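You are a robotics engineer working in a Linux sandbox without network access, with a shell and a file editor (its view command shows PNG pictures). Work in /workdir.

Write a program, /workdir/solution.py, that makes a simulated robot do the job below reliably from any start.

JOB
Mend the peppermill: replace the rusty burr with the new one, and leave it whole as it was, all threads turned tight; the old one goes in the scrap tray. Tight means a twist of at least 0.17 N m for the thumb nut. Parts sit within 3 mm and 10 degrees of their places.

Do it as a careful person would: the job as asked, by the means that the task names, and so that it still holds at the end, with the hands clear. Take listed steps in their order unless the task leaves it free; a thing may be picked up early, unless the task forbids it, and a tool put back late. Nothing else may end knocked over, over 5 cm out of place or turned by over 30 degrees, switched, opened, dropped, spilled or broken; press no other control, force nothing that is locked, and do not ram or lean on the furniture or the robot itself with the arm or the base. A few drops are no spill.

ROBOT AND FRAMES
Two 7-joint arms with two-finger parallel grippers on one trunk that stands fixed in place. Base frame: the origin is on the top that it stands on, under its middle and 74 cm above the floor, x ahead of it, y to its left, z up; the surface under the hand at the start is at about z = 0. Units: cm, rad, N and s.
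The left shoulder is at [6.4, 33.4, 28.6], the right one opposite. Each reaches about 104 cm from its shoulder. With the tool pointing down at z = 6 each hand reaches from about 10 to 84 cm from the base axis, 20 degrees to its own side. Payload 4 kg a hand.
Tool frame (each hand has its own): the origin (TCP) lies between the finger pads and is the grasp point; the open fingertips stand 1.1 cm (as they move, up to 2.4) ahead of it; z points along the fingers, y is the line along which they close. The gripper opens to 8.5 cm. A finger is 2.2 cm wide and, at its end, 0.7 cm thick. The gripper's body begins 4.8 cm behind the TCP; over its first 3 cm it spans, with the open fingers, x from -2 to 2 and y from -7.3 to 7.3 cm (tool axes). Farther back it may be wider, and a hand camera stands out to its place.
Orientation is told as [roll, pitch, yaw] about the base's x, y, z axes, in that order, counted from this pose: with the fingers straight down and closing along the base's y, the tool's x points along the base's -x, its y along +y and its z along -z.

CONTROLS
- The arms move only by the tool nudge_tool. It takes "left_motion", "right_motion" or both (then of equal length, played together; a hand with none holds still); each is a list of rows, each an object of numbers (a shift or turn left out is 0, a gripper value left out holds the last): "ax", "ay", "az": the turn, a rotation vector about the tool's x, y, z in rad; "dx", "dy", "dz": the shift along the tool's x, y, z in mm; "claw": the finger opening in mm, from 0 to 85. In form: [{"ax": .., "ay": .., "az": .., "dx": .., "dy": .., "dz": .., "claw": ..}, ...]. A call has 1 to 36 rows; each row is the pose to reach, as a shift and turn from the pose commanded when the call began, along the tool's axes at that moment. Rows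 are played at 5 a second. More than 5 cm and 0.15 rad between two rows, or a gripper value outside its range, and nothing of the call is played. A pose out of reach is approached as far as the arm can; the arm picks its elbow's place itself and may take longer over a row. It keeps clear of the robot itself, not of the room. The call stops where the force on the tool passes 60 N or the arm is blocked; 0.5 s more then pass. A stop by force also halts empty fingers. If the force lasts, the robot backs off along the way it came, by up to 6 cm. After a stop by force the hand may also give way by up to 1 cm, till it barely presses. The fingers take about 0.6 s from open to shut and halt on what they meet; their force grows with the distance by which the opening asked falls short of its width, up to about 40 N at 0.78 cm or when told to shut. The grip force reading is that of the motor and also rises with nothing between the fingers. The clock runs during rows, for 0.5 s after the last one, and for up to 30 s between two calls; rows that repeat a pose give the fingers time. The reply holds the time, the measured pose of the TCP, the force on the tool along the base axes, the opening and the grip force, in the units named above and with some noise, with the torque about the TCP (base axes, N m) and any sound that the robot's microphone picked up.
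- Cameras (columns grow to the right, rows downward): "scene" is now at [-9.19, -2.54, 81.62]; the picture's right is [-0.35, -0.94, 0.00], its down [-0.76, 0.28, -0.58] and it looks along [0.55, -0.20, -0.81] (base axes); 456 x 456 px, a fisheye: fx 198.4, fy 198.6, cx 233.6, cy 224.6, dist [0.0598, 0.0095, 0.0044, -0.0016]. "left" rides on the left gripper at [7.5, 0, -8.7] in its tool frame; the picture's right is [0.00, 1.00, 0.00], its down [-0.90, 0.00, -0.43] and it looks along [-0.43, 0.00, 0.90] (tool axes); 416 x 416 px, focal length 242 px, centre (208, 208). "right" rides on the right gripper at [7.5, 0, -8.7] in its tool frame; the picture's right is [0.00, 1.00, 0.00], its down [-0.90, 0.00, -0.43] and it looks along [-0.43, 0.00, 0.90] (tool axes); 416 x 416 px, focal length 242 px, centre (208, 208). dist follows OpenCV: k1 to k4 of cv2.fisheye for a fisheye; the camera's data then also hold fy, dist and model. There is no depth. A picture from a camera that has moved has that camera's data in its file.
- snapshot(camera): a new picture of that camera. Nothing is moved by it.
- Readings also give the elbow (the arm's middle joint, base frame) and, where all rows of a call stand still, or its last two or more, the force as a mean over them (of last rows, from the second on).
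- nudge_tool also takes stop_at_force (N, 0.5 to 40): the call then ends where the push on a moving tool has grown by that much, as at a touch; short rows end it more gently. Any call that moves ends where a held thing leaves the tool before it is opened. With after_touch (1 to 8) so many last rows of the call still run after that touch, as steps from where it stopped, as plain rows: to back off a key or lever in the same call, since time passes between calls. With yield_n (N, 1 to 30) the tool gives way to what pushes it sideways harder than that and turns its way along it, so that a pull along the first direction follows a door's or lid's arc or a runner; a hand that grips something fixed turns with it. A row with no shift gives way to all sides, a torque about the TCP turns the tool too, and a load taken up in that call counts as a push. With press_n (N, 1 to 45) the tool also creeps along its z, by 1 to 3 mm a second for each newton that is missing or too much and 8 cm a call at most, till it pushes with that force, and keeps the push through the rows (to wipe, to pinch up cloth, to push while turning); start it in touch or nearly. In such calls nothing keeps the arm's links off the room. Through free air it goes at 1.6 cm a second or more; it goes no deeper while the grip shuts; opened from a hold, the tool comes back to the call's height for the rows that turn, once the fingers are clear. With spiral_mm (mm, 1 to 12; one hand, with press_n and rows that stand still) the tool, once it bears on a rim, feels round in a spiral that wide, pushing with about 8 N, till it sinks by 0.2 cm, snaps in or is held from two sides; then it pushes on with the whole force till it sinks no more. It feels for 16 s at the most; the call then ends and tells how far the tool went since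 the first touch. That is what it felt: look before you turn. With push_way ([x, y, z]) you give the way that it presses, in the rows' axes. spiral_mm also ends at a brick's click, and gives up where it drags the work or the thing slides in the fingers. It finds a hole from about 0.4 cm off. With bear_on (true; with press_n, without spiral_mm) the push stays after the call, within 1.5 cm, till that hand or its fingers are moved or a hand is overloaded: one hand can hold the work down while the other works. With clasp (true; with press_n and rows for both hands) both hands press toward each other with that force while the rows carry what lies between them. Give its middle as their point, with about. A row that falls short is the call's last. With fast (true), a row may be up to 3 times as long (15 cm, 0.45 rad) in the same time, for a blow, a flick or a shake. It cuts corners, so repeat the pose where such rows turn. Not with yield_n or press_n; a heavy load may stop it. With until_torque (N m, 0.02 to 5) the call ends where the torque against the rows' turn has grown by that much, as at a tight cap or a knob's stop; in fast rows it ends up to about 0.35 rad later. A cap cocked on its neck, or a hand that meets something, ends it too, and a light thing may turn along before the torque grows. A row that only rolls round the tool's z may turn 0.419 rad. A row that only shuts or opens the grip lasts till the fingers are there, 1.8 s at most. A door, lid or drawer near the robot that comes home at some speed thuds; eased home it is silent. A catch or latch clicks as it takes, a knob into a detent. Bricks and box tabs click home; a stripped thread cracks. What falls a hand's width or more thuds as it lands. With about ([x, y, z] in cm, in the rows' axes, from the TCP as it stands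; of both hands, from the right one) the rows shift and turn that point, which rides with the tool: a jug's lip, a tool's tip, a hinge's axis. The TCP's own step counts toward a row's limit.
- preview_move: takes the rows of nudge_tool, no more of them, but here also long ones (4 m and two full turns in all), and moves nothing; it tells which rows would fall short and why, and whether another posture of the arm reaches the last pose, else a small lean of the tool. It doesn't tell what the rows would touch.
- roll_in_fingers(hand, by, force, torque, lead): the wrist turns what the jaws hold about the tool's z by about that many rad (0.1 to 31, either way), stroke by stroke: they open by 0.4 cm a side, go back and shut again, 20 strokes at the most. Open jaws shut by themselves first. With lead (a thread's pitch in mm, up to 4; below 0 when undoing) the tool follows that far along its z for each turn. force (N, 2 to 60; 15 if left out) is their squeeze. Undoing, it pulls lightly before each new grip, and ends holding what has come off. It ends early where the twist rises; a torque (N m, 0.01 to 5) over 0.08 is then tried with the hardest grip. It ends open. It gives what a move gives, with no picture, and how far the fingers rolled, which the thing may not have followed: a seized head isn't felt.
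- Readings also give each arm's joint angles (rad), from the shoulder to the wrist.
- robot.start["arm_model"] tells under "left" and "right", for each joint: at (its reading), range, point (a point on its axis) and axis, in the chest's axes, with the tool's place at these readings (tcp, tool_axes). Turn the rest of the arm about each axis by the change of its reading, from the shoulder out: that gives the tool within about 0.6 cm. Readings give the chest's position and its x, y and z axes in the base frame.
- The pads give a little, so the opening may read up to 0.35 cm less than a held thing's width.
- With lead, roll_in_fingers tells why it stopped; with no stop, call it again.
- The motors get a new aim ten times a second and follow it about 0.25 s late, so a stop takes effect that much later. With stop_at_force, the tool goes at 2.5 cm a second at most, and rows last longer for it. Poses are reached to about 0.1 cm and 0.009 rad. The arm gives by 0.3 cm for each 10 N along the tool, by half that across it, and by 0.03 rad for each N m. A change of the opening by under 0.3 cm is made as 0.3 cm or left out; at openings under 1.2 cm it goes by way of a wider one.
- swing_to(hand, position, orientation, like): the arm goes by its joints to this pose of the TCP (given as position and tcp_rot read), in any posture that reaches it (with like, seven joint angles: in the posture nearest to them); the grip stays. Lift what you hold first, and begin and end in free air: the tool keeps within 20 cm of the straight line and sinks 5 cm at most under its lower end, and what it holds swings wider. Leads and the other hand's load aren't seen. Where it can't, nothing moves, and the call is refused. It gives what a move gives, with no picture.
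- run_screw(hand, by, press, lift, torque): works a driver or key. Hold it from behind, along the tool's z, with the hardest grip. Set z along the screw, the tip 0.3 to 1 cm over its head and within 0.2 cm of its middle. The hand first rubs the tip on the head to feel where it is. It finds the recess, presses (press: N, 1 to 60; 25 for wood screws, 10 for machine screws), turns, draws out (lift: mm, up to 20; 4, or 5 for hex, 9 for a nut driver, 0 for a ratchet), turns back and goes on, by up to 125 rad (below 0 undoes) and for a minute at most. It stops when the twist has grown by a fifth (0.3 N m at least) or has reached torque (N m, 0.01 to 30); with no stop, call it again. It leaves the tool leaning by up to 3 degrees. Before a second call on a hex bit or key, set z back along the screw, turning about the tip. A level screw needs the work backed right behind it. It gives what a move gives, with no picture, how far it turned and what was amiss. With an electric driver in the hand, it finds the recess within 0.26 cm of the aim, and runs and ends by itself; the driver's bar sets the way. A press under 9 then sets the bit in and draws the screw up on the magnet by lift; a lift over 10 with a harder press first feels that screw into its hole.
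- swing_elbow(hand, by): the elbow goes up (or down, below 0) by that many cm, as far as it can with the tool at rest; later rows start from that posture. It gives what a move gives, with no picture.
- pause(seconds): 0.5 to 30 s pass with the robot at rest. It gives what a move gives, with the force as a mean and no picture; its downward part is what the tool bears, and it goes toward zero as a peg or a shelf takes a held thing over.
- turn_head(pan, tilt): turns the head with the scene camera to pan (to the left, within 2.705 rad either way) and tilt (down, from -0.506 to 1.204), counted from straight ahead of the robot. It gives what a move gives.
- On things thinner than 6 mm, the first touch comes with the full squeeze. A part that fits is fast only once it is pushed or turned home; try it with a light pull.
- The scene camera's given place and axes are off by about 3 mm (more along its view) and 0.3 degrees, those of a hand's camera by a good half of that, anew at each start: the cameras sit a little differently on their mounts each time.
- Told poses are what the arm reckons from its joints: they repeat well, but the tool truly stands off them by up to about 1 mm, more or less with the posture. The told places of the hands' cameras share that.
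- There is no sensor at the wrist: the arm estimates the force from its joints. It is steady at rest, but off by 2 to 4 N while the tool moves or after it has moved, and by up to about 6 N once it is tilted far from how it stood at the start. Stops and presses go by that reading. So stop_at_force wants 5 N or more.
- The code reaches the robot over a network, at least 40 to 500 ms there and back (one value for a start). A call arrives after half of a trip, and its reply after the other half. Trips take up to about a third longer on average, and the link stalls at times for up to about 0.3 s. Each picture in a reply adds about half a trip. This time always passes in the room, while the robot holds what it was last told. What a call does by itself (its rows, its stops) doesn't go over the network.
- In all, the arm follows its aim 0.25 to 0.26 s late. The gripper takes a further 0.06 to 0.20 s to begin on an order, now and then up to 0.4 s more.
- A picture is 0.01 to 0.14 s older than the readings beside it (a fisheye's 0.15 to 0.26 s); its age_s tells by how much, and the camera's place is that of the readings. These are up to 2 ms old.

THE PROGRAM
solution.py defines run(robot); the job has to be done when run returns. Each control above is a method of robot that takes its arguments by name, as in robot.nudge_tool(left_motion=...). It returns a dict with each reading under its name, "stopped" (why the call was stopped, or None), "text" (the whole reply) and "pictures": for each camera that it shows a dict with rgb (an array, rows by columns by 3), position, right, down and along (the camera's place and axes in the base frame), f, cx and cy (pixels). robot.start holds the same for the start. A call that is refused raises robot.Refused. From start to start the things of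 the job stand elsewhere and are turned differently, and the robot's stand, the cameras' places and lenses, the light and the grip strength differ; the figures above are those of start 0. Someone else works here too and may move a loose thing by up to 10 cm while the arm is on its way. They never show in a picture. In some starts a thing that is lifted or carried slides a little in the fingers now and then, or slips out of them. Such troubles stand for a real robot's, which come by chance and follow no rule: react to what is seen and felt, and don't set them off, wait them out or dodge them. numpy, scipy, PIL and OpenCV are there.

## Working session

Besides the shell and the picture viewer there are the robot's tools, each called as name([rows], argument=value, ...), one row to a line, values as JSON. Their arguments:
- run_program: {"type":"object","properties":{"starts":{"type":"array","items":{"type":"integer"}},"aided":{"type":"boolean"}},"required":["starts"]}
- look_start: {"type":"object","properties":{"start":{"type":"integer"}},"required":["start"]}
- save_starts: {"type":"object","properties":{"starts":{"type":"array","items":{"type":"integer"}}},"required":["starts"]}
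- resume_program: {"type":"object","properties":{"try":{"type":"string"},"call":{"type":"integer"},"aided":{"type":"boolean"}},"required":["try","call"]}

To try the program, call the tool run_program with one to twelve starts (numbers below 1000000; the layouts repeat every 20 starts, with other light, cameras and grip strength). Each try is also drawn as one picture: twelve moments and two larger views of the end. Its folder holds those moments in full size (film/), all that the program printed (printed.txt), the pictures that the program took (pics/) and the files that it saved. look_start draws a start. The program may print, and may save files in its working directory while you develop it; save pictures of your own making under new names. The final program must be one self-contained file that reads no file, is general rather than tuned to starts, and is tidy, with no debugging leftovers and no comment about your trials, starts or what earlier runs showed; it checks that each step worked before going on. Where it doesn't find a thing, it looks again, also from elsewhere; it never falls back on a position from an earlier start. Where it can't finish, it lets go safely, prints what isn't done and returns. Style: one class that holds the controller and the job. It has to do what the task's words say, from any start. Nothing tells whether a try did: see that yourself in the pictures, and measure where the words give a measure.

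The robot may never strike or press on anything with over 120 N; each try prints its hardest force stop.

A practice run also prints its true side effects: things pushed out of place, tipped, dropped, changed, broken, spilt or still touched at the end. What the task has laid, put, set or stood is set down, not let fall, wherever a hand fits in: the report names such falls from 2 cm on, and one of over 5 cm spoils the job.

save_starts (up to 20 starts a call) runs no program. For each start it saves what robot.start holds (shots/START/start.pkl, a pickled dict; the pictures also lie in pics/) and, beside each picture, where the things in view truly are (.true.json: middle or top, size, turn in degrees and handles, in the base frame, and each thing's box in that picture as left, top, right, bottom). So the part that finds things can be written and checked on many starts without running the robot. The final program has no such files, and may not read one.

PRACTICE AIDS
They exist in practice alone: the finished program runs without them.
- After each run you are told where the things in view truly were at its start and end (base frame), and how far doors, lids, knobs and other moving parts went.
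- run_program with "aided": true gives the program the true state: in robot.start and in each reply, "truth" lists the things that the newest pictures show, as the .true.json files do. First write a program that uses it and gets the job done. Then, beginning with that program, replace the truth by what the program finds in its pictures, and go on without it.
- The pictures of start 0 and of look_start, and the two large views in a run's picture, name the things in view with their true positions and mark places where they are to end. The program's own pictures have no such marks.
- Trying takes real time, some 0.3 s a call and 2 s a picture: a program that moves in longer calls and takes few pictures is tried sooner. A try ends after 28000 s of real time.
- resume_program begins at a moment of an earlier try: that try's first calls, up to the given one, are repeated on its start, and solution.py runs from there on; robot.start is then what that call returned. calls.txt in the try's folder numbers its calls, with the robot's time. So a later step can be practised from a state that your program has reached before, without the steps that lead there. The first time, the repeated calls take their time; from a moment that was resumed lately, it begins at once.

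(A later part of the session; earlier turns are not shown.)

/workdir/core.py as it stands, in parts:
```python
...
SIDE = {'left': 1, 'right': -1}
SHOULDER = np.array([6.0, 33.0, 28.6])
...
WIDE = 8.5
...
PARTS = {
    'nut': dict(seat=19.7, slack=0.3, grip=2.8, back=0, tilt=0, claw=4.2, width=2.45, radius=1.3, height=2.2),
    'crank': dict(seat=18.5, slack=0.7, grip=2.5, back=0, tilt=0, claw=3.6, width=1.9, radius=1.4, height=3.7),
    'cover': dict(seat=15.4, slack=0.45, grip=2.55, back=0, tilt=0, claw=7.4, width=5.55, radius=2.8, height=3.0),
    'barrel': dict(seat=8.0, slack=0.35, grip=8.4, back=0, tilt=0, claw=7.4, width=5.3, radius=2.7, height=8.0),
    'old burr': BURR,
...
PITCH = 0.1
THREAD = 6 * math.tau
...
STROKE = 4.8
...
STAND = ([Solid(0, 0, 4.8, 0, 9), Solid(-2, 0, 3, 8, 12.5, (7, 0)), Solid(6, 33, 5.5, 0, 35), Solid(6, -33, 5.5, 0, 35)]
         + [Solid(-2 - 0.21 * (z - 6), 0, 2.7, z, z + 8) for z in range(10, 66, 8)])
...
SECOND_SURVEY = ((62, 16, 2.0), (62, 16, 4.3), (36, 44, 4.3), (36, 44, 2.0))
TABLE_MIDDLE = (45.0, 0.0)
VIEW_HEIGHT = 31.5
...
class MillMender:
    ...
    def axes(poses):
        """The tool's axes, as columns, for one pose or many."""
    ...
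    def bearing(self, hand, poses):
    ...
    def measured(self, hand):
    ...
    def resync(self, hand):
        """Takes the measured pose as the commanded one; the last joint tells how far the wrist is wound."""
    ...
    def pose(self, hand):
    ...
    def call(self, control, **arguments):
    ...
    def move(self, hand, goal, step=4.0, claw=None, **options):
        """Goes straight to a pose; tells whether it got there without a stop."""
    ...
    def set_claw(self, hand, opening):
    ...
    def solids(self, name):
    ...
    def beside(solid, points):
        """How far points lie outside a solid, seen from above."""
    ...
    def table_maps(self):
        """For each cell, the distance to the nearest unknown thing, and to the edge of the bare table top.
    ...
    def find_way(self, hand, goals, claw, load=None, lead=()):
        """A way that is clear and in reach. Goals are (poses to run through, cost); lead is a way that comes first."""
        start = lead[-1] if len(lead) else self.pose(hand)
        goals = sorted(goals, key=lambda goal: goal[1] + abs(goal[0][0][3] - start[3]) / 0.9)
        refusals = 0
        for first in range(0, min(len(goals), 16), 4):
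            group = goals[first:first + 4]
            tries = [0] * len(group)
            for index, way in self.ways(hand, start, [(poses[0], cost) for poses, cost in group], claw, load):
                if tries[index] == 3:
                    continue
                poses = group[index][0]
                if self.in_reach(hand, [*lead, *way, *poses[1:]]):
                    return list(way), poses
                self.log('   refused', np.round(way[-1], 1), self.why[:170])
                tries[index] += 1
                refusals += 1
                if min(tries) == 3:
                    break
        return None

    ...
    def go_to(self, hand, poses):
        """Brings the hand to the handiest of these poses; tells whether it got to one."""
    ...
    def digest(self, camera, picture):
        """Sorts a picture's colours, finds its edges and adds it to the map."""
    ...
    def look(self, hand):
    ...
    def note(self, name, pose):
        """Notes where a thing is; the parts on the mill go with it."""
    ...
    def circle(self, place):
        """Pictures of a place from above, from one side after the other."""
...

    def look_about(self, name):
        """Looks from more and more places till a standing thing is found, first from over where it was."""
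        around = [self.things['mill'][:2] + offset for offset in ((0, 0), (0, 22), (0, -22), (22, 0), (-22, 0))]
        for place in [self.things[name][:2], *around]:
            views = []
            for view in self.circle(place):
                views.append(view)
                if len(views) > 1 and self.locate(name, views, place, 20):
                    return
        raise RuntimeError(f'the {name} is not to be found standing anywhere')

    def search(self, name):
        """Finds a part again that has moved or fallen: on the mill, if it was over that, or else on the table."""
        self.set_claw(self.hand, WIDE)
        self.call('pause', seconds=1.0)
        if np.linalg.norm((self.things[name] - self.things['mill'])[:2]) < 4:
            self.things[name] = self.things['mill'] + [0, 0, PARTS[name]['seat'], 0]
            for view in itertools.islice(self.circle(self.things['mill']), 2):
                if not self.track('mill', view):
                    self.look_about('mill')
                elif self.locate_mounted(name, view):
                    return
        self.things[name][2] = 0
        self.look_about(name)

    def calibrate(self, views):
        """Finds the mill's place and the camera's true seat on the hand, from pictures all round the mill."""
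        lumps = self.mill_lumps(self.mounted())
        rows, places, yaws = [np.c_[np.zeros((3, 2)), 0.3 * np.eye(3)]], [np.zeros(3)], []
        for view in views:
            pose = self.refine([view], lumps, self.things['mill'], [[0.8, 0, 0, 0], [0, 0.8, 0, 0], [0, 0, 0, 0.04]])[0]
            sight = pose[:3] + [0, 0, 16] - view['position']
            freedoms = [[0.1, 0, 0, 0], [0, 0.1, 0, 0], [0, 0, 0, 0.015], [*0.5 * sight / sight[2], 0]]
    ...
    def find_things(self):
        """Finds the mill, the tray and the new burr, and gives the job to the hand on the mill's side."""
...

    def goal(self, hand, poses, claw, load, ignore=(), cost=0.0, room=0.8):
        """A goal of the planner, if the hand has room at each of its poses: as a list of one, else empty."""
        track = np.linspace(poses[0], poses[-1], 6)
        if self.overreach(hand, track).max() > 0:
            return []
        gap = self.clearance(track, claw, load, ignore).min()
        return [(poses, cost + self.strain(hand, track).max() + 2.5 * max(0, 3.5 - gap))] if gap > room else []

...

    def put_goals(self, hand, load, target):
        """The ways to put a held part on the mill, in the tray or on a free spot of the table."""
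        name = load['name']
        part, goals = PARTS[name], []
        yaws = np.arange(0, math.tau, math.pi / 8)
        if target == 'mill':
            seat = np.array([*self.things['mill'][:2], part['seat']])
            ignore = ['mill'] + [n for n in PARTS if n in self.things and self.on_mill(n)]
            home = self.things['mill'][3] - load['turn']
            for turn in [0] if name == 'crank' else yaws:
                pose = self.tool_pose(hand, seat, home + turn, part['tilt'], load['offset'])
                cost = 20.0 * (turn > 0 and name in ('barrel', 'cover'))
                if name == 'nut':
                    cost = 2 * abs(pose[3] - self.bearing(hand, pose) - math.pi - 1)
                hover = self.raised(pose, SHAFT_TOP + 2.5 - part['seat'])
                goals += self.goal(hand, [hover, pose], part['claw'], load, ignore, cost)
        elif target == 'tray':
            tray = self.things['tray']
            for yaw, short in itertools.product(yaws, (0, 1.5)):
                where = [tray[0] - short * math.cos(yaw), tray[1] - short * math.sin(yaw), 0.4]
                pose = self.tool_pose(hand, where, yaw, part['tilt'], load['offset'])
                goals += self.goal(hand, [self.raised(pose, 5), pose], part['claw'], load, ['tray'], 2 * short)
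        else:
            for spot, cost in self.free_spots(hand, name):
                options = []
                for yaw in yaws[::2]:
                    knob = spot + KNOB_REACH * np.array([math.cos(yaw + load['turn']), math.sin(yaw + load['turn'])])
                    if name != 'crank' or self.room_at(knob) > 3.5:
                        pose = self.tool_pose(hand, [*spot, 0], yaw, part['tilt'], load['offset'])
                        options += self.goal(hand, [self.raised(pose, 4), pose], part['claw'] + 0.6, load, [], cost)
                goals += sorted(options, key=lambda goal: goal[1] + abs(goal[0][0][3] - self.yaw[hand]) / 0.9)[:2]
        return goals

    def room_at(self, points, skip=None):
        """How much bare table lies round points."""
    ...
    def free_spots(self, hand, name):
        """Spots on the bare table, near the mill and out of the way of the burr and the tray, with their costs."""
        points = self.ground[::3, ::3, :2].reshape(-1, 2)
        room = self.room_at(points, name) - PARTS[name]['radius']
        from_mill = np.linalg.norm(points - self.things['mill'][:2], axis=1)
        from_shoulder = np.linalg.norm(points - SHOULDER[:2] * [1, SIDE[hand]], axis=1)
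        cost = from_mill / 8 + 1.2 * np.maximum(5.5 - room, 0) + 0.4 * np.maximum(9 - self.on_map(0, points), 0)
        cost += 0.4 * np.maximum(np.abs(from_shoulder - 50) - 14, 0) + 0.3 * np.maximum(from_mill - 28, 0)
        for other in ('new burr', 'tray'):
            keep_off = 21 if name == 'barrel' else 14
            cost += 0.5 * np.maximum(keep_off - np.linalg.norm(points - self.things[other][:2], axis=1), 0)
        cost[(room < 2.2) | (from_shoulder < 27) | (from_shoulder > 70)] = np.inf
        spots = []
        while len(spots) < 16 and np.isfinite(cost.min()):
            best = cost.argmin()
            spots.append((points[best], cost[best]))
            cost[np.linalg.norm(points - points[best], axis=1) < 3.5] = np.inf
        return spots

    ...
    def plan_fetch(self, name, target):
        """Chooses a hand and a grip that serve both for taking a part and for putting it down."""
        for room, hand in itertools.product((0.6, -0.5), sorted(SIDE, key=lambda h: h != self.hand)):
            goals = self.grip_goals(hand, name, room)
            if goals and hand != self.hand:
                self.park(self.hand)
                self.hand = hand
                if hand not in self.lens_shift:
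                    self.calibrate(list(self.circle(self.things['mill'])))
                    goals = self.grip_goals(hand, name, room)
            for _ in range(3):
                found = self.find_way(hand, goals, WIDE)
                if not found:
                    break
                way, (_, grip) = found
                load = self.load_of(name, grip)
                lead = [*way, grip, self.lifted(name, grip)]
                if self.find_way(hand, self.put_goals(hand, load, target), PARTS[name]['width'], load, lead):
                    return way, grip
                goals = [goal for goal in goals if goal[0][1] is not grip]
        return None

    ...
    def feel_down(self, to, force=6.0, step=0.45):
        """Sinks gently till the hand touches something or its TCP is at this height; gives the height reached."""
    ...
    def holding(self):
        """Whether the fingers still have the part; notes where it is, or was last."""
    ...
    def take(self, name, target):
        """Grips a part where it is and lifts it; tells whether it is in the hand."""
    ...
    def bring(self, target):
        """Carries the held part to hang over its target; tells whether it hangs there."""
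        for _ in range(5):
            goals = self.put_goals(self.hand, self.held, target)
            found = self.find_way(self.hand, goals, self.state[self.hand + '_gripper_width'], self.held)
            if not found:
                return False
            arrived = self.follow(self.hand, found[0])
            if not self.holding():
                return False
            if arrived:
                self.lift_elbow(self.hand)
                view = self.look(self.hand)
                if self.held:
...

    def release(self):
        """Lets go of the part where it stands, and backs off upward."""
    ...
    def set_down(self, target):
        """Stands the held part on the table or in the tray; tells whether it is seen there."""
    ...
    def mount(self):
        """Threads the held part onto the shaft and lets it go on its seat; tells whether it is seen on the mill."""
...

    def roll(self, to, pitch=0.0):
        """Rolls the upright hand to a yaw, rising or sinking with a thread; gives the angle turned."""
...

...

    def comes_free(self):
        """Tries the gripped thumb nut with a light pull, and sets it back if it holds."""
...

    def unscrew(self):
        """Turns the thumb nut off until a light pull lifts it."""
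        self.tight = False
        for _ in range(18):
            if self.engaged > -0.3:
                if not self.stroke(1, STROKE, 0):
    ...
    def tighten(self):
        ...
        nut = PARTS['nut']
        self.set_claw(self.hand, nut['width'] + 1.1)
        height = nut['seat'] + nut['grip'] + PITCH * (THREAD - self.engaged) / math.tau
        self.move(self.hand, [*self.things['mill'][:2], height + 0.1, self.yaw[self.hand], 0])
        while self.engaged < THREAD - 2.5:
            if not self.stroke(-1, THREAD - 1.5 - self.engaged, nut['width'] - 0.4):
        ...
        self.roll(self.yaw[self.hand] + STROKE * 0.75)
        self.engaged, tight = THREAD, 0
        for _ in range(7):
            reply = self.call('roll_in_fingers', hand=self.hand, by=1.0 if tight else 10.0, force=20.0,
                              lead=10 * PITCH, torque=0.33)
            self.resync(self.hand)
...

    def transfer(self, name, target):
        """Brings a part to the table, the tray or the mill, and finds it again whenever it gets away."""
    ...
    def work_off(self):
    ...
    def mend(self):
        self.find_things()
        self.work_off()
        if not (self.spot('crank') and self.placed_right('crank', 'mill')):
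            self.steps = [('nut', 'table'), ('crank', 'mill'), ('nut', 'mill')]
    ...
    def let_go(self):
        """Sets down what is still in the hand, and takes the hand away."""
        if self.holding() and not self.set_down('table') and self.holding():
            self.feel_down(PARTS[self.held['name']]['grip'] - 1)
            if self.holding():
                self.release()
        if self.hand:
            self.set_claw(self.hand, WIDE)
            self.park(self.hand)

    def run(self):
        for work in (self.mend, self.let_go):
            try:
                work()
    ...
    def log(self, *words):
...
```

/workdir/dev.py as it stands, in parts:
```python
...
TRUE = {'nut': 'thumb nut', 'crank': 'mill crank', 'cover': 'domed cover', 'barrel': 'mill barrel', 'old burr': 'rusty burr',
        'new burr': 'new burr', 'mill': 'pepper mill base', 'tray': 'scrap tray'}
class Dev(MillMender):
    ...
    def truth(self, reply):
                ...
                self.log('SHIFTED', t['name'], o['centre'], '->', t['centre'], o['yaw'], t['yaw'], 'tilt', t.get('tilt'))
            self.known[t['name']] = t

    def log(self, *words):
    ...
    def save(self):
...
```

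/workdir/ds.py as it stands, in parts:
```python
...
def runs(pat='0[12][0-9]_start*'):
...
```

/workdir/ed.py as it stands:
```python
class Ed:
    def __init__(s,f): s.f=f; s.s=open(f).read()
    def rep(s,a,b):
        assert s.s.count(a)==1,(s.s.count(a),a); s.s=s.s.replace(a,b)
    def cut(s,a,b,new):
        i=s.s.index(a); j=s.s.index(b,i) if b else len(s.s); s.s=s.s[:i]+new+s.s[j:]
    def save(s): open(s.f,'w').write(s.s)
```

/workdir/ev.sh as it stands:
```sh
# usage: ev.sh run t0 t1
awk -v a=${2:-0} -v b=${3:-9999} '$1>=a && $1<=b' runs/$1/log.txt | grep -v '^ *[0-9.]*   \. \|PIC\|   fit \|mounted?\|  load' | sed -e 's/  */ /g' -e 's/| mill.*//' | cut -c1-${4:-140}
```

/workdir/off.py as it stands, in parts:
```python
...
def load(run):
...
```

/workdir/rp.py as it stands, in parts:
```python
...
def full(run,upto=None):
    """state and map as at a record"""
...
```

```bash
cd /workdir && cat > q8.py <<'E'
from rp import *
ims=[]
for run in runs('02[478]_start*'):
    recs=load(run); n=[i for i,r in enumerate(recs) if r['tag'].startswith('spot')][0]
    m,v,recs=full(run,n+1)
    d=np.linalg.norm(m.ground[...,:2]-m.things['mill'][:2],axis=-1)
    D,B=m.table_maps()
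    known=(B>0)|(D<1)
    for s in STAND+[s for k in m.things for s in m.solids(k)]: known|=m.beside(s,m.ground)<1
    print(run,n,np.round(m.things['mill'][:2]),round(known[d<24].mean(),2),round(float((B>0)[d<24].mean()),2),[round(float(s[1]),1) for s in m.free_spots(m.hand,'cover')][::3])
E
python3 q8.py
```

```text
024_start208 10 [ 55. -16.] 1.0 0.81 [1.9, 1.9, 2.1, 2.3, 2.6, 2.9]
024_start211 10 [55. 36.] 1.0 0.86 [1.9, 2.0, 2.0, 2.1, 2.3, 2.5]
024_start212 10 [55. 36.] 0.99 0.82 [1.8, 2.0, 2.0, 2.1, 2.3, 2.9]
024_start213 10 [55. 36.] 1.0 0.81 [1.9, 2.0, 2.1, 2.7, 3.3, 3.9]
024_start214 10 [55. 36.] 0.94 0.72 [1.9, 2.3, 2.5, 3.0, 3.9, 4.0]
024_start215 10 [55. 36.] 0.94 0.75 [1.9, 3.0, 3.4, 3.7, 4.5, 5.0]
024_start216 10 [ 50. -21.] 0.99 0.74 [1.9, 2.1, 2.3, 2.8, 3.2, 3.7]
024_start218 10 [14.  5.] 0.96 0.61 [1.9, 2.1, 2.6, 3.0, 4.4, 4.8]
027_start216 10 [ 50. -21.] 0.99 0.74 [1.9, 2.1, 2.3, 2.8, 3.2, 3.7]
027_start300 10 [ 50. -21.] 1.0 0.8 [1.9, 2.0, 2.4, 3.0, 3.5, 3.7]
027_start301 10 [55. 36.] 1.0 0.79 [1.9, 2.1, 2.5, 2.8, 3.3, 3.6]
027_start302 10 [55. 36.] 1.0 0.74 [1.9, 2.2, 3.3, 3.8, 4.0, 4.9]
027_start303 10 [55. 36.] 1.0 0.81 [1.9, 2.0, 2.0, 2.1, 2.2, 2.5]
027_start304 10 [ 50. -21.] 1.0 0.79 [2.0, 2.4, 3.1, 3.4, 3.9, 4.2]
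027_start305 10 [ 55. -16.] 0.99 0.77 [1.9, 1.9, 2.1, 2.2, 2.4, 3.0]
027_start306 10 [ 55. -16.] 1.0 0.81 [1.9, 2.0, 2.2, 2.7, 3.1, 3.5]
027_start307 10 [14.  5.] 0.84 0.5 [4.4, 5.1, 8.5, 20.6, 22.5, 25.2]
027_start309 10 [55. 36.] 1.0 0.81 [1.9, 2.0, 2.1, 2.2, 2.4, 3.5]
027_start310 10 [55. 36.] 1.0 0.81 [1.9, 2.0, 2.1, 2.2, 3.2, 3.5]
027_start317 10 [14.  5.] 0.97 0.68 [1.9, 2.4, 2.9, 3.8, 4.6, 4.8]
028_start304 10 [ 50. -21.] 1.0 0.78 [2.0, 2.4, 3.1, 3.5, 3.9, 4.2]
028_start307 10 [14.  5.] 0.87 0.53 [3.7, 5.0, 8.5, 20.6, 22.6, 25.2]
028_start309 10 [55. 36.] 1.0 0.81 [1.9, 2.0, 2.1, 2.3, 3.2, 3.5]
028_start400 10 [ 50. -21.] 1.0 0.8 [1.9, 2.0, 2.4, 3.0, 3.4, 3.6]
028_start401 10 [55. 36.] 1.0 0.78 [2.0, 2.1, 2.5, 2.9, 3.4, 4.0]
028_start405 10 [ 55. -16.] 0.93 0.68 [1.9, 2.1, 2.3, 2.3, 2.7, 2.9]
028_start408 10 [ 55. -16.] 1.0 0.81 [1.9, 1.9, 2.1, 2.3, 2.5, 2.9]
028_start412 10 [55. 36.] 0.96 0.76 [2.0, 2.2, 2.5, 3.1, 3.2, 3.6]
028_start413 10 [55. 36.] 1.0 0.82 [1.9, 2.0, 2.1, 2.8, 3.3, 3.7]
028_start414 10 [55. 36.] 1.0 0.8 [1.9, 2.0, 2.1, 2.3, 3.4, 3.8]
028_start417 10 [14.  5.] 0.98 0.71 [1.9, 2.4, 2.9, 4.1, 4.4, 4.8]
028_start419 10 [ 55. -16.] 1.0 0.75 [1.9, 1.9, 2.1, 2.3, 2.9, 3.6]
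```

```bash
cd /workdir && python3 - <<'E'
from ed import Ed
e=Ed('core.py')
e.cut("    def roll(self, to, pitch=0.0):","    def comes_free(self):",'''    def roll(self, to, **options):
        """Rolls the upright hand to a yaw, on the mill's axis and as high as the thumb nut is on its thread."""
        nut, (place, frame) = PARTS['nut'], self.aim[self.hand]
        height = nut['seat'] + nut['grip'] + PITCH * (THREAD - self.engaged) / math.tau
        end = np.array([*self.things['mill'][:2], height, to, 0])
        change = np.append(10 * (end[:3] - place) @ frame, self.pose(self.hand)[3] - to)
        rows = [dict(zip(('dx', 'dy', 'dz', 'az'), map(float, row)))
                for row in np.linspace(np.zeros(4), change, 2 + int(abs(change[3]) / 0.4))[1:]]
        reply = self.call('nudge_tool', **{self.hand + '_motion': rows}, **options)
        self.aim[self.hand], self.yaw[self.hand] = (end[:3], self.axes(end)), to
        if reply['stopped'] or options:
            self.resync(self.hand)

    def regrip(self, twist, grip):
        """Grips the thumb nut anew, with the wrist twisted so far from its middle; tells whether the fingers met it."""
        width = PARTS['nut']['width']
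        self.set_claw(self.hand, width + 1.1)
        self.roll(self.bearing(self.hand, self.pose(self.hand)) + math.pi + twist)
        return self.set_claw(self.hand, grip) > (grip + width) / 2 - 0.05

    def feel_axis(self, way):
        """Grips the thumb nut from two sides, so that it draws the hand onto its axis and the turning won't drag the mill."""
        for twist in (way * math.pi / 4, -way * math.pi / 4):
            if self.regrip(twist, 0):
                place, frame = self.measured(self.hand)
                across = np.array([*frame[:2, 1], 0, 0])
                self.note('mill', self.things['mill'] + across * (across[:2] @ (place[:2] - self.things['mill'][:2])))

    def stroke(self, way, length, grip):
        """Turns the thumb nut with a fresh grip: off if way is 1, on if it is -1. Tells whether the fingers met it."""
        length = min(length, STROKE)
        if not self.regrip(-way * length / 2, grip):
            return False
        self.engaged -= way * length
        self.roll(self.yaw[self.hand] + way * length, press_n=4)
        return True

''')
e.rep('''        self.tight = False
        for _ in range(18):''','''        self.tight = False
        self.feel_axis(1)
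        for _ in range(18):''')
e.rep('''        self.set_claw(self.hand, nut['width'] + 1.1)
        height = nut['seat'] + nut['grip'] + PITCH * (THREAD - self.engaged) / math.tau
        self.move(self.hand, [*self.things['mill'][:2], height + 0.1, self.yaw[self.hand], 0])
        while''','''        self.feel_axis(-1)
        while''')
e.rep('''        self.set_claw(self.hand, nut['width'] + 1.1)
        self.roll(self.yaw[self.hand] + STROKE * 0.75)
        self.engaged, tight = THREAD, 0
''','''        self.engaged, tight = THREAD, 0
        self.set_claw(self.hand, nut['width'] + 1.1)
        self.roll(self.bearing(self.hand, self.pose(self.hand)) + math.pi + 1.2)
''')
e.save()
E
cat > ex4.py <<'E'


def run(robot):
    import os
    print(os.getcwd(), os.path.exists('/workdir/runs/028_start412/rec.pkl'))
E
cat core.py dev.py ex4.py > solution.py; sh ev.sh 028_start412 250 300; awk '$2>262 && $2<275' runs/028_start412/calls.txt
```

```text
 258.3 OVER tray True [in hand [0.03, 0.02, -0.01] tilt 0] [34.05 30.1 0. 3.05] err [-0.45 -0.1 0. 0.49] tilt 0
 265.1 SPOT old burr True [34.25 29.94 0.4 2.36] err [-0.15 -0.06 0. -0. ] tilt 0 
 265.1 TRANSFER new burr mill
 268.4 SPOT new burr True [37.79 39.64 0. 3.14] err [-0.11 -0.06 0. 0. ] tilt 0 
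 282.5 OVER mill True [in hand [-0.0, 0.13, -0.08] tilt 0] [54.97 35.89 0. 3.14] err [-0.03 -0.11 0. -0.13] tilt 0
 286.9 MOUNT new burr 9.74
160 262.1 s nudge_tool
161 263.1 s nudge_tool
162 264.3 s nudge_tool
163 265.1 s nudge_tool
164 265.2 s snapshot
165 265.4 s preview_move
166 265.6 s preview_move
167 268.4 s nudge_tool
168 268.5 s snapshot
169 270.0 s nudge_tool
170 272.0 s nudge_tool
171 274.6 s nudge_tool
```

resume_program(try="028_start309", call=36, aided=true)

```text
start 309: the program ran to its end; ended at 56 s after 0 calls; force stops 0; side effects: none; picture: runs/033_start309/film.png
truly, at the start (base frame, cm): new burr middle [22.3, 42.7, 1.4], turned -37.0 degrees; mill barrel middle [55.0, 36.0, 12.0], turned -180.0 degrees; domed cover middle [55.0, 36.0, 16.9], turned -180.0 degrees; mill crank middle [51.3, 36.0, 20.4], turned -180.0 degrees; thumb nut middle [55.0, 36.0, 20.8], turned -180.0 degrees; mill scrap top [31.4, 37.9, 0.4], turned -178.0 degrees; leaflet middle [29.0, 10.9, 13.3], turned 0.0 degrees; white pizza box right lid wing middle [44.2, -10.4, 0.2], turned to 0.0 degrees (shut 90.0, open 0.0); scrap tray middle [31.4, 37.9, 1.1], turned -178.0 degrees; white pizza box right back ear middle [56.2, -9.4, 0.2], turned to 0.0 degrees (shut 90.0, open 0.0); pepper mill base middle [55.0, 36.0, 10.3], turned -180.0 degrees; white pizza box lid middle [44.6, -21.0, 0.2], turned to 0.0 degrees (shut 90.0, open 0.0)
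truly, at the end (base frame, cm): new burr middle [22.3, 42.7, 1.4], turned -37.0 degrees; mill barrel middle [55.0, 36.0, 12.0], turned -180.0 degrees; domed cover middle [55.0, 36.0, 16.9], turned -180.0 degrees; mill crank middle [51.3, 36.0, 20.4], turned -180.0 degrees; thumb nut middle [55.0, 36.0, 20.8], turned -180.0 degrees; mill scrap top [31.4, 37.9, 0.4], turned -178.0 degrees; pepper mill base middle [55.0, 36.0, 10.3], turned -180.0 degrees; scrap tray middle [31.4, 37.9, 1.1], turned -178.0 degrees; leaflet middle [83.5, 12.7, 13.3], turned -172.0 degrees; leaflet middle [29.0, 10.9, 13.3], turned 0.0 degrees
truly, parts that move: white pizza box right lid wing turns from 90 (shut) to 0 (open) degrees: 0 at the start, 0 to 0 on the way, 0 at the end; white pizza box right back ear turns from 90 (shut) to 0 (open) degrees: 0 at the start, 0 to 0 on the way, 0 at the end; white pizza box lid turns from 90 (shut) to 0 (open) degrees: 0 at the start, 0 to 0 on the way, 0 at the end
/workdir/runs/033_start309 True
```

```bash
cd /workdir && python3 - <<'E'
from ed import Ed
e=Ed('core.py')
e.rep("        refusals = 0\n        for first in range(0, min(len(goals), 16), 4):","        for first in range(0, min(len(goals), 32), 4):")
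e.rep("                refusals += 1\n","")
e.rep("ignore=(), cost=0.0, room=0.8):","ignore=(), cost=0.0, room=0.8):")
e.rep('''    def put_goals(self, hand, load, target):''','''    def put_goals(self, hand, load, target, room):''')
e.rep("part['claw'], load, ignore, cost)","part['claw'], load, ignore, cost, room)")
e.rep("load, ['tray'], 2 * short)","load, ['tray'], 2 * short, room)")
e.rep("self.room_at(knob) > 3.5:","self.room_at(knob) > 2.5 + room:")
e.rep("part['claw'] + 0.6, load, [], cost)","part['claw'] + 0.6, load, [], cost, room)")
e.rep('''        from_shoulder = np.linalg.norm(points - SHOULDER[:2] * [1, SIDE[hand]], axis=1)
''','''        from_shoulder, from_other_arm = (np.linalg.norm(points - SHOULDER[:2] * [1, side], axis=1) for side in (SIDE[hand], -SIDE[hand]))
''')
e.rep('''0.3 * np.maximum(from_mill - 28, 0)
''','''0.3 * np.maximum(from_mill - 28, 0)
        cost += 0.4 * np.maximum(20 - from_other_arm, 0)
''')
e.rep("while len(spots) < 16 and","while len(spots) < 30 and")
e.rep('''        for room, hand in itertools.product((0.6, -0.5), sorted(SIDE, key=lambda h: h != self.hand)):''','''        for room, hand in itertools.product((0.7, -0.5), sorted(SIDE, key=lambda h: h != self.hand)):''')
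e.rep('''self.put_goals(hand, load, target), PARTS''','''self.put_goals(hand, load, target, room + 0.5), PARTS''')
e.rep('''        for _ in range(5):
            goals = self.put_goals(self.hand, self.held, target)
            found = self.find_way(self.hand, goals, self.state[self.hand + '_gripper_width'], self.held)
            if not found:
                return False
''','''        for room in (0.8, 0.8, 0.8, -0.3, -0.3):
            goals = self.put_goals(self.hand, self.held, target, room)
            found = self.find_way(self.hand, goals, self.state[self.hand + '_gripper_width'], self.held)
            if not found:
                continue
''')
e.rep('''    def look_about(self, name):
        """Looks from more and more places till a standing thing is found, first from over where it was."""
        around = [self.things['mill'][:2] + offset for offset in ((0, 0), (0, 22), (0, -22), (22, 0), (-22, 0))]
        for place in [self.things[name][:2], *around]:
''','''    def look_about(self, name):
        """Looks from more and more places till a standing thing is found, first from over where it was."""
        for place in [self.things[name][:2], self.things['mill'][:2], *self.things['mill'][:2] + AROUND]:
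''')
e.rep('''TABLE_MIDDLE =''','''AROUND = np.array([(0, 18), (0, -18), (18, 0), (-18, 0)])
TABLE_MIDDLE =''')
e.rep('''                self.look_about(name)

    # ---------------------------------------------------------------- where to grip''','''                self.look_about(name)

    def find_room(self):
        """Looks over the table round the mill until it is known to have good room for the parts."""
        for place in self.things['mill'][:2] + AROUND:
            if sum(cost < 6 for _, cost in self.free_spots(self.hand, 'cover')) < 12:
                list(self.circle(place))

    # ---------------------------------------------------------------- where to grip''')
e.rep('''        self.find_things()
        self.work_off()''','''        self.find_things()
        self.find_room()
        self.work_off()''')
e.rep('''        if self.holding() and not self.set_down('table') and self.holding():
            self.feel_down(PARTS[self.held['name']]['grip'] - 1)
            if self.holding():
                self.release()
''','''        if self.holding():
            self.set_down('table')
        if self.holding():
            self.mount()
        if self.holding():
            self.feel_down(PARTS[self.held['name']]['grip'] - 1)
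        if self.holding():
            self.release()
''')
e.save()
e=Ed('dev.py')
e.rep('''    def transfer(self, name, target):''','''    def restore(self, run, t):
        import pickle
        recs = [r for r in pickle.load(open('/workdir/runs/%s/rec.pkl' % run, 'rb')) if r['t'] <= t + 0.3]
        state = self.state
        for r in recs:
            self.state, self.lens_shift, self.hand = r['state'], dict(r['lens']), r['hand']
            self.things, self.held = {k: v.copy() for k, v in r['things'].items()}, r['held'] and dict(r['held'])
            MillMender.digest(self, r['camera'], r['picture'])
            self.truth(r)
        self.record, self.state, self.maps = recs, state, None

    def transfer(self, name, target):''')
e.rep('''            self.known[t['name']] = t
''','''            if o and t['name'] in ('pepper mill base',) and hasattr(self, 'state'):
                last = getattr(self, 'mill_was', o)
                if np.linalg.norm(np.subtract(last['centre'], t['centre'])) > 0.15 or abs(math.remainder(last['yaw'] - t['yaw'], 360)) > 2.5:
                    self.log('DRAGGED', last['centre'], last['yaw'], '->', t['centre'], t['yaw'])
                    last = t
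                self.mill_was = last
            self.known[t['name']] = t
''')
e.save()
E
cat > ex4.py <<'E'


def run(robot):
    np.set_printoptions(suppress=True, linewidth=200)
    m = Dev(robot)
    y = robot.start['left_position'][2] < robot.start['right_position'][2]
    import glob, pickle
    for source in SOURCES:
        recs = pickle.load(open('/workdir/runs/%s/rec.pkl' % source, 'rb'))
        if any(np.allclose(r['state']['left_position'], m.state['left_position'], atol=0.05) and np.allclose(r['state']['right_position'], m.state['right_position'], atol=0.05) and abs(r['t'] - m.state['t']) < 1.5 for r in recs):
            break
    m.restore(source, m.state['t'])
    rng = np.random.default_rng(int(source[-3:]))
    try:
        for name in ('nut', 'new burr', 'cover', 'crank', 'barrel'):
            m.busy = name
            if not (m.take(name, 'table') and m.bring('table')):
                print('no', name); continue
            h = m.hand
            p = m.pose(h)
            ok = False
            for tilt in (-1.0, -0.8):
                goals = [[p[0], p[1], p[2] + rng.uniform(3, 8), m.bearing(h, p) + math.pi + k, tilt] for k in (0, 0.5, -0.5, 1, -1, 1.5, -1.5)]
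                if m.go_to(h, goals):
                    break
            m.held = None
            m.set_claw(h, WIDE)
            m.call('pause', seconds=2)
            m.truth(robot.snapshot(camera='scene'))
            m.go_to(h, [[p[0], p[1], 25, m.yaw[h], 0]])
            m.look(h)
            t = m.known[TRUE[name]]
            m.things[name] = np.array([*t['centre'][:2], 0, 0])
            m.tag = 'far ' + name
            list(m.circle(t['centre']))
            t = m.known[TRUE[name]]
            m.things[name] = np.array([*t['centre'][:2], 0, 0])
            m.tag = 'near ' + name
            over = np.array([*t['centre'][:2], 12, 0, 0])
            for yaw in m.bearing(h, over) + np.arange(math.pi / 4, math.tau, math.pi / 2):
                if m.go_to(h, [over + [0, 0, 0, yaw, 0]]):
                    m.look(h)
            print(name, np.round(p[:2]), m.known[TRUE[name]])
    except Exception:
        print(traceback.format_exc()[-900:])
    m.save()
SOURCES = ['028_start412', '028_start400', '028_start413', '028_start405']
E
cat core.py dev.py ex4.py > solution.py; for r in 028_start400 028_start413 028_start405; do t=$(grep "TRANSFER new burr" runs/$r/log.txt | awk '{print $1}'); echo $r $t; awk -v t=$t '$2>t-1 && $2<t+1' runs/$r/calls.txt; done
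```

```text
028_start400 257.8
163 257.8 s nudge_tool
164 257.9 s snapshot
165 258.2 s preview_move
166 258.3 s preview_move
028_start413 263.4
164 263.4 s nudge_tool
165 263.5 s snapshot
166 263.7 s preview_move
167 263.9 s preview_move
028_start405 280.8
163 280.8 s nudge_tool
164 281.0 s snapshot
165 281.4 s preview_move
166 281.7 s preview_move
```

resume_program(try="028_start412", call=163, aided=true)

```text
start 412: the program ran to its end; ended at 505 s after 216 calls; force stops 0; side effects: none; picture: runs/034_start412/film.png
truly, at the start (base frame, cm): new burr middle [37.9, 39.7, 1.4], turned 50.0 degrees; mill barrel middle [55.0, 36.0, 12.0], turned -180.0 degrees; domed cover middle [55.0, 36.0, 16.9], turned -180.0 degrees; mill crank middle [51.3, 36.0, 20.4], turned -180.0 degrees; thumb nut middle [55.0, 36.0, 20.8], turned -180.0 degrees; mill scrap top [34.5, 30.2, 0.4], turned 174.0 degrees; leaflet middle [29.0, 10.9, 13.3], turned 0.0 degrees
truly, at the end (base frame, cm): mill barrel middle [69.6, 42.5, 2.7], turned -169.0 degrees; domed cover middle [52.0, 52.5, 1.5], turned 51.0 degrees; mill crank middle [70.3, 25.7, 1.9], turned 119.0 degrees; thumb nut middle [59.1, 50.0, 1.1], turned -103.0 degrees; rusty burr middle [34.4, 30.0, 1.8], turned 135.0 degrees; mill scrap top [34.5, 30.2, 0.4], turned 174.0 degrees; pepper mill base middle [55.0, 36.0, 10.3], turned -180.0 degrees; leaflet middle [88.6, 11.1, 13.3], turned -175.0 degrees; scrap tray middle [34.5, 30.2, 1.1], turned 174.0 degrees
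truly, parts that move: white pizza box right lid wing turns from 90 (shut) to 0 (open) degrees: 0 at the start, 0 to 0 on the way, 0 at the end; white pizza box lid turns from 90 (shut) to 0 (open) degrees: 0 at the start, 0 to 0 on the way, 0 at the end; white pizza box lid flap turns from 90 (shut) to 0 (open) degrees: 0 at the start, 0 to 0 on the way, 0 at the end; white pizza box right back ear turns from 90 (shut) to 0 (open) degrees: 0 at the start, 0 to 0 on the way, 0 at the end; white pizza box back wall turns from 90 (shut) to 0 (open) degrees: -0 at the start, -0 to -0 on the way, -0 at the end; white pizza box left lid wing turns from 90 (shut) to 0 (open) degrees: 0 at the start, 0 to 0 on the way, 0 at the end; white pizza box left back ear turns from 90 (shut) to 0 (open) degrees: 0 at the start, 0 to 0 on the way, 0 at the end; white pizza box left side turns from 90 (shut) to 0 (open) degrees: 0 at the start, 0 to 0 on the way, 0 at the end
nut [59. 52.] {'name': 'thumb nut', 'centre': [59.1, 50.0, 1.1], 'size': [2.5, 2.5, 2.2], 'yaw': -103.0, 'tilt': 180, 'foot_top_z': [0.0, 2.2]}
new burr [36. 54.] {'name': 'new burr', 'centre': [39.5, 52.3, 1.3], 'size': [3.4, 3.4, 2.7], 'yaw': 93.0, 'tilt': 112, 'foot_top_z': [-1.2, 3.9]}
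cover [50. 50.] {'name': 'domed cover', 'centre': [52.0, 52.5, 1.5], 'size': [5.6, 5.6, 3.0], 'yaw': 51.0, 'tilt': 0, 'foot_top_z': [0.0, 3.0]}
crank [69. 29.] {'name': 'mill crank', 'centre': [70.3, 25.7, 1.9], 'size': [9.3, 1.9, 3.7], 'yaw': 119.0, 'tilt': 0, 'foot_top_z': [0.0, 3.7]}
barrel [70. 39.] {'name': 'mill barrel', 'centre': [69.6, 42.5, 2.7], 'size': [5.4, 5.3, 8.0], 'yaw': -169.0, 'tilt': 90, 'foot_top_z': [-0.7, 6.1]}
```

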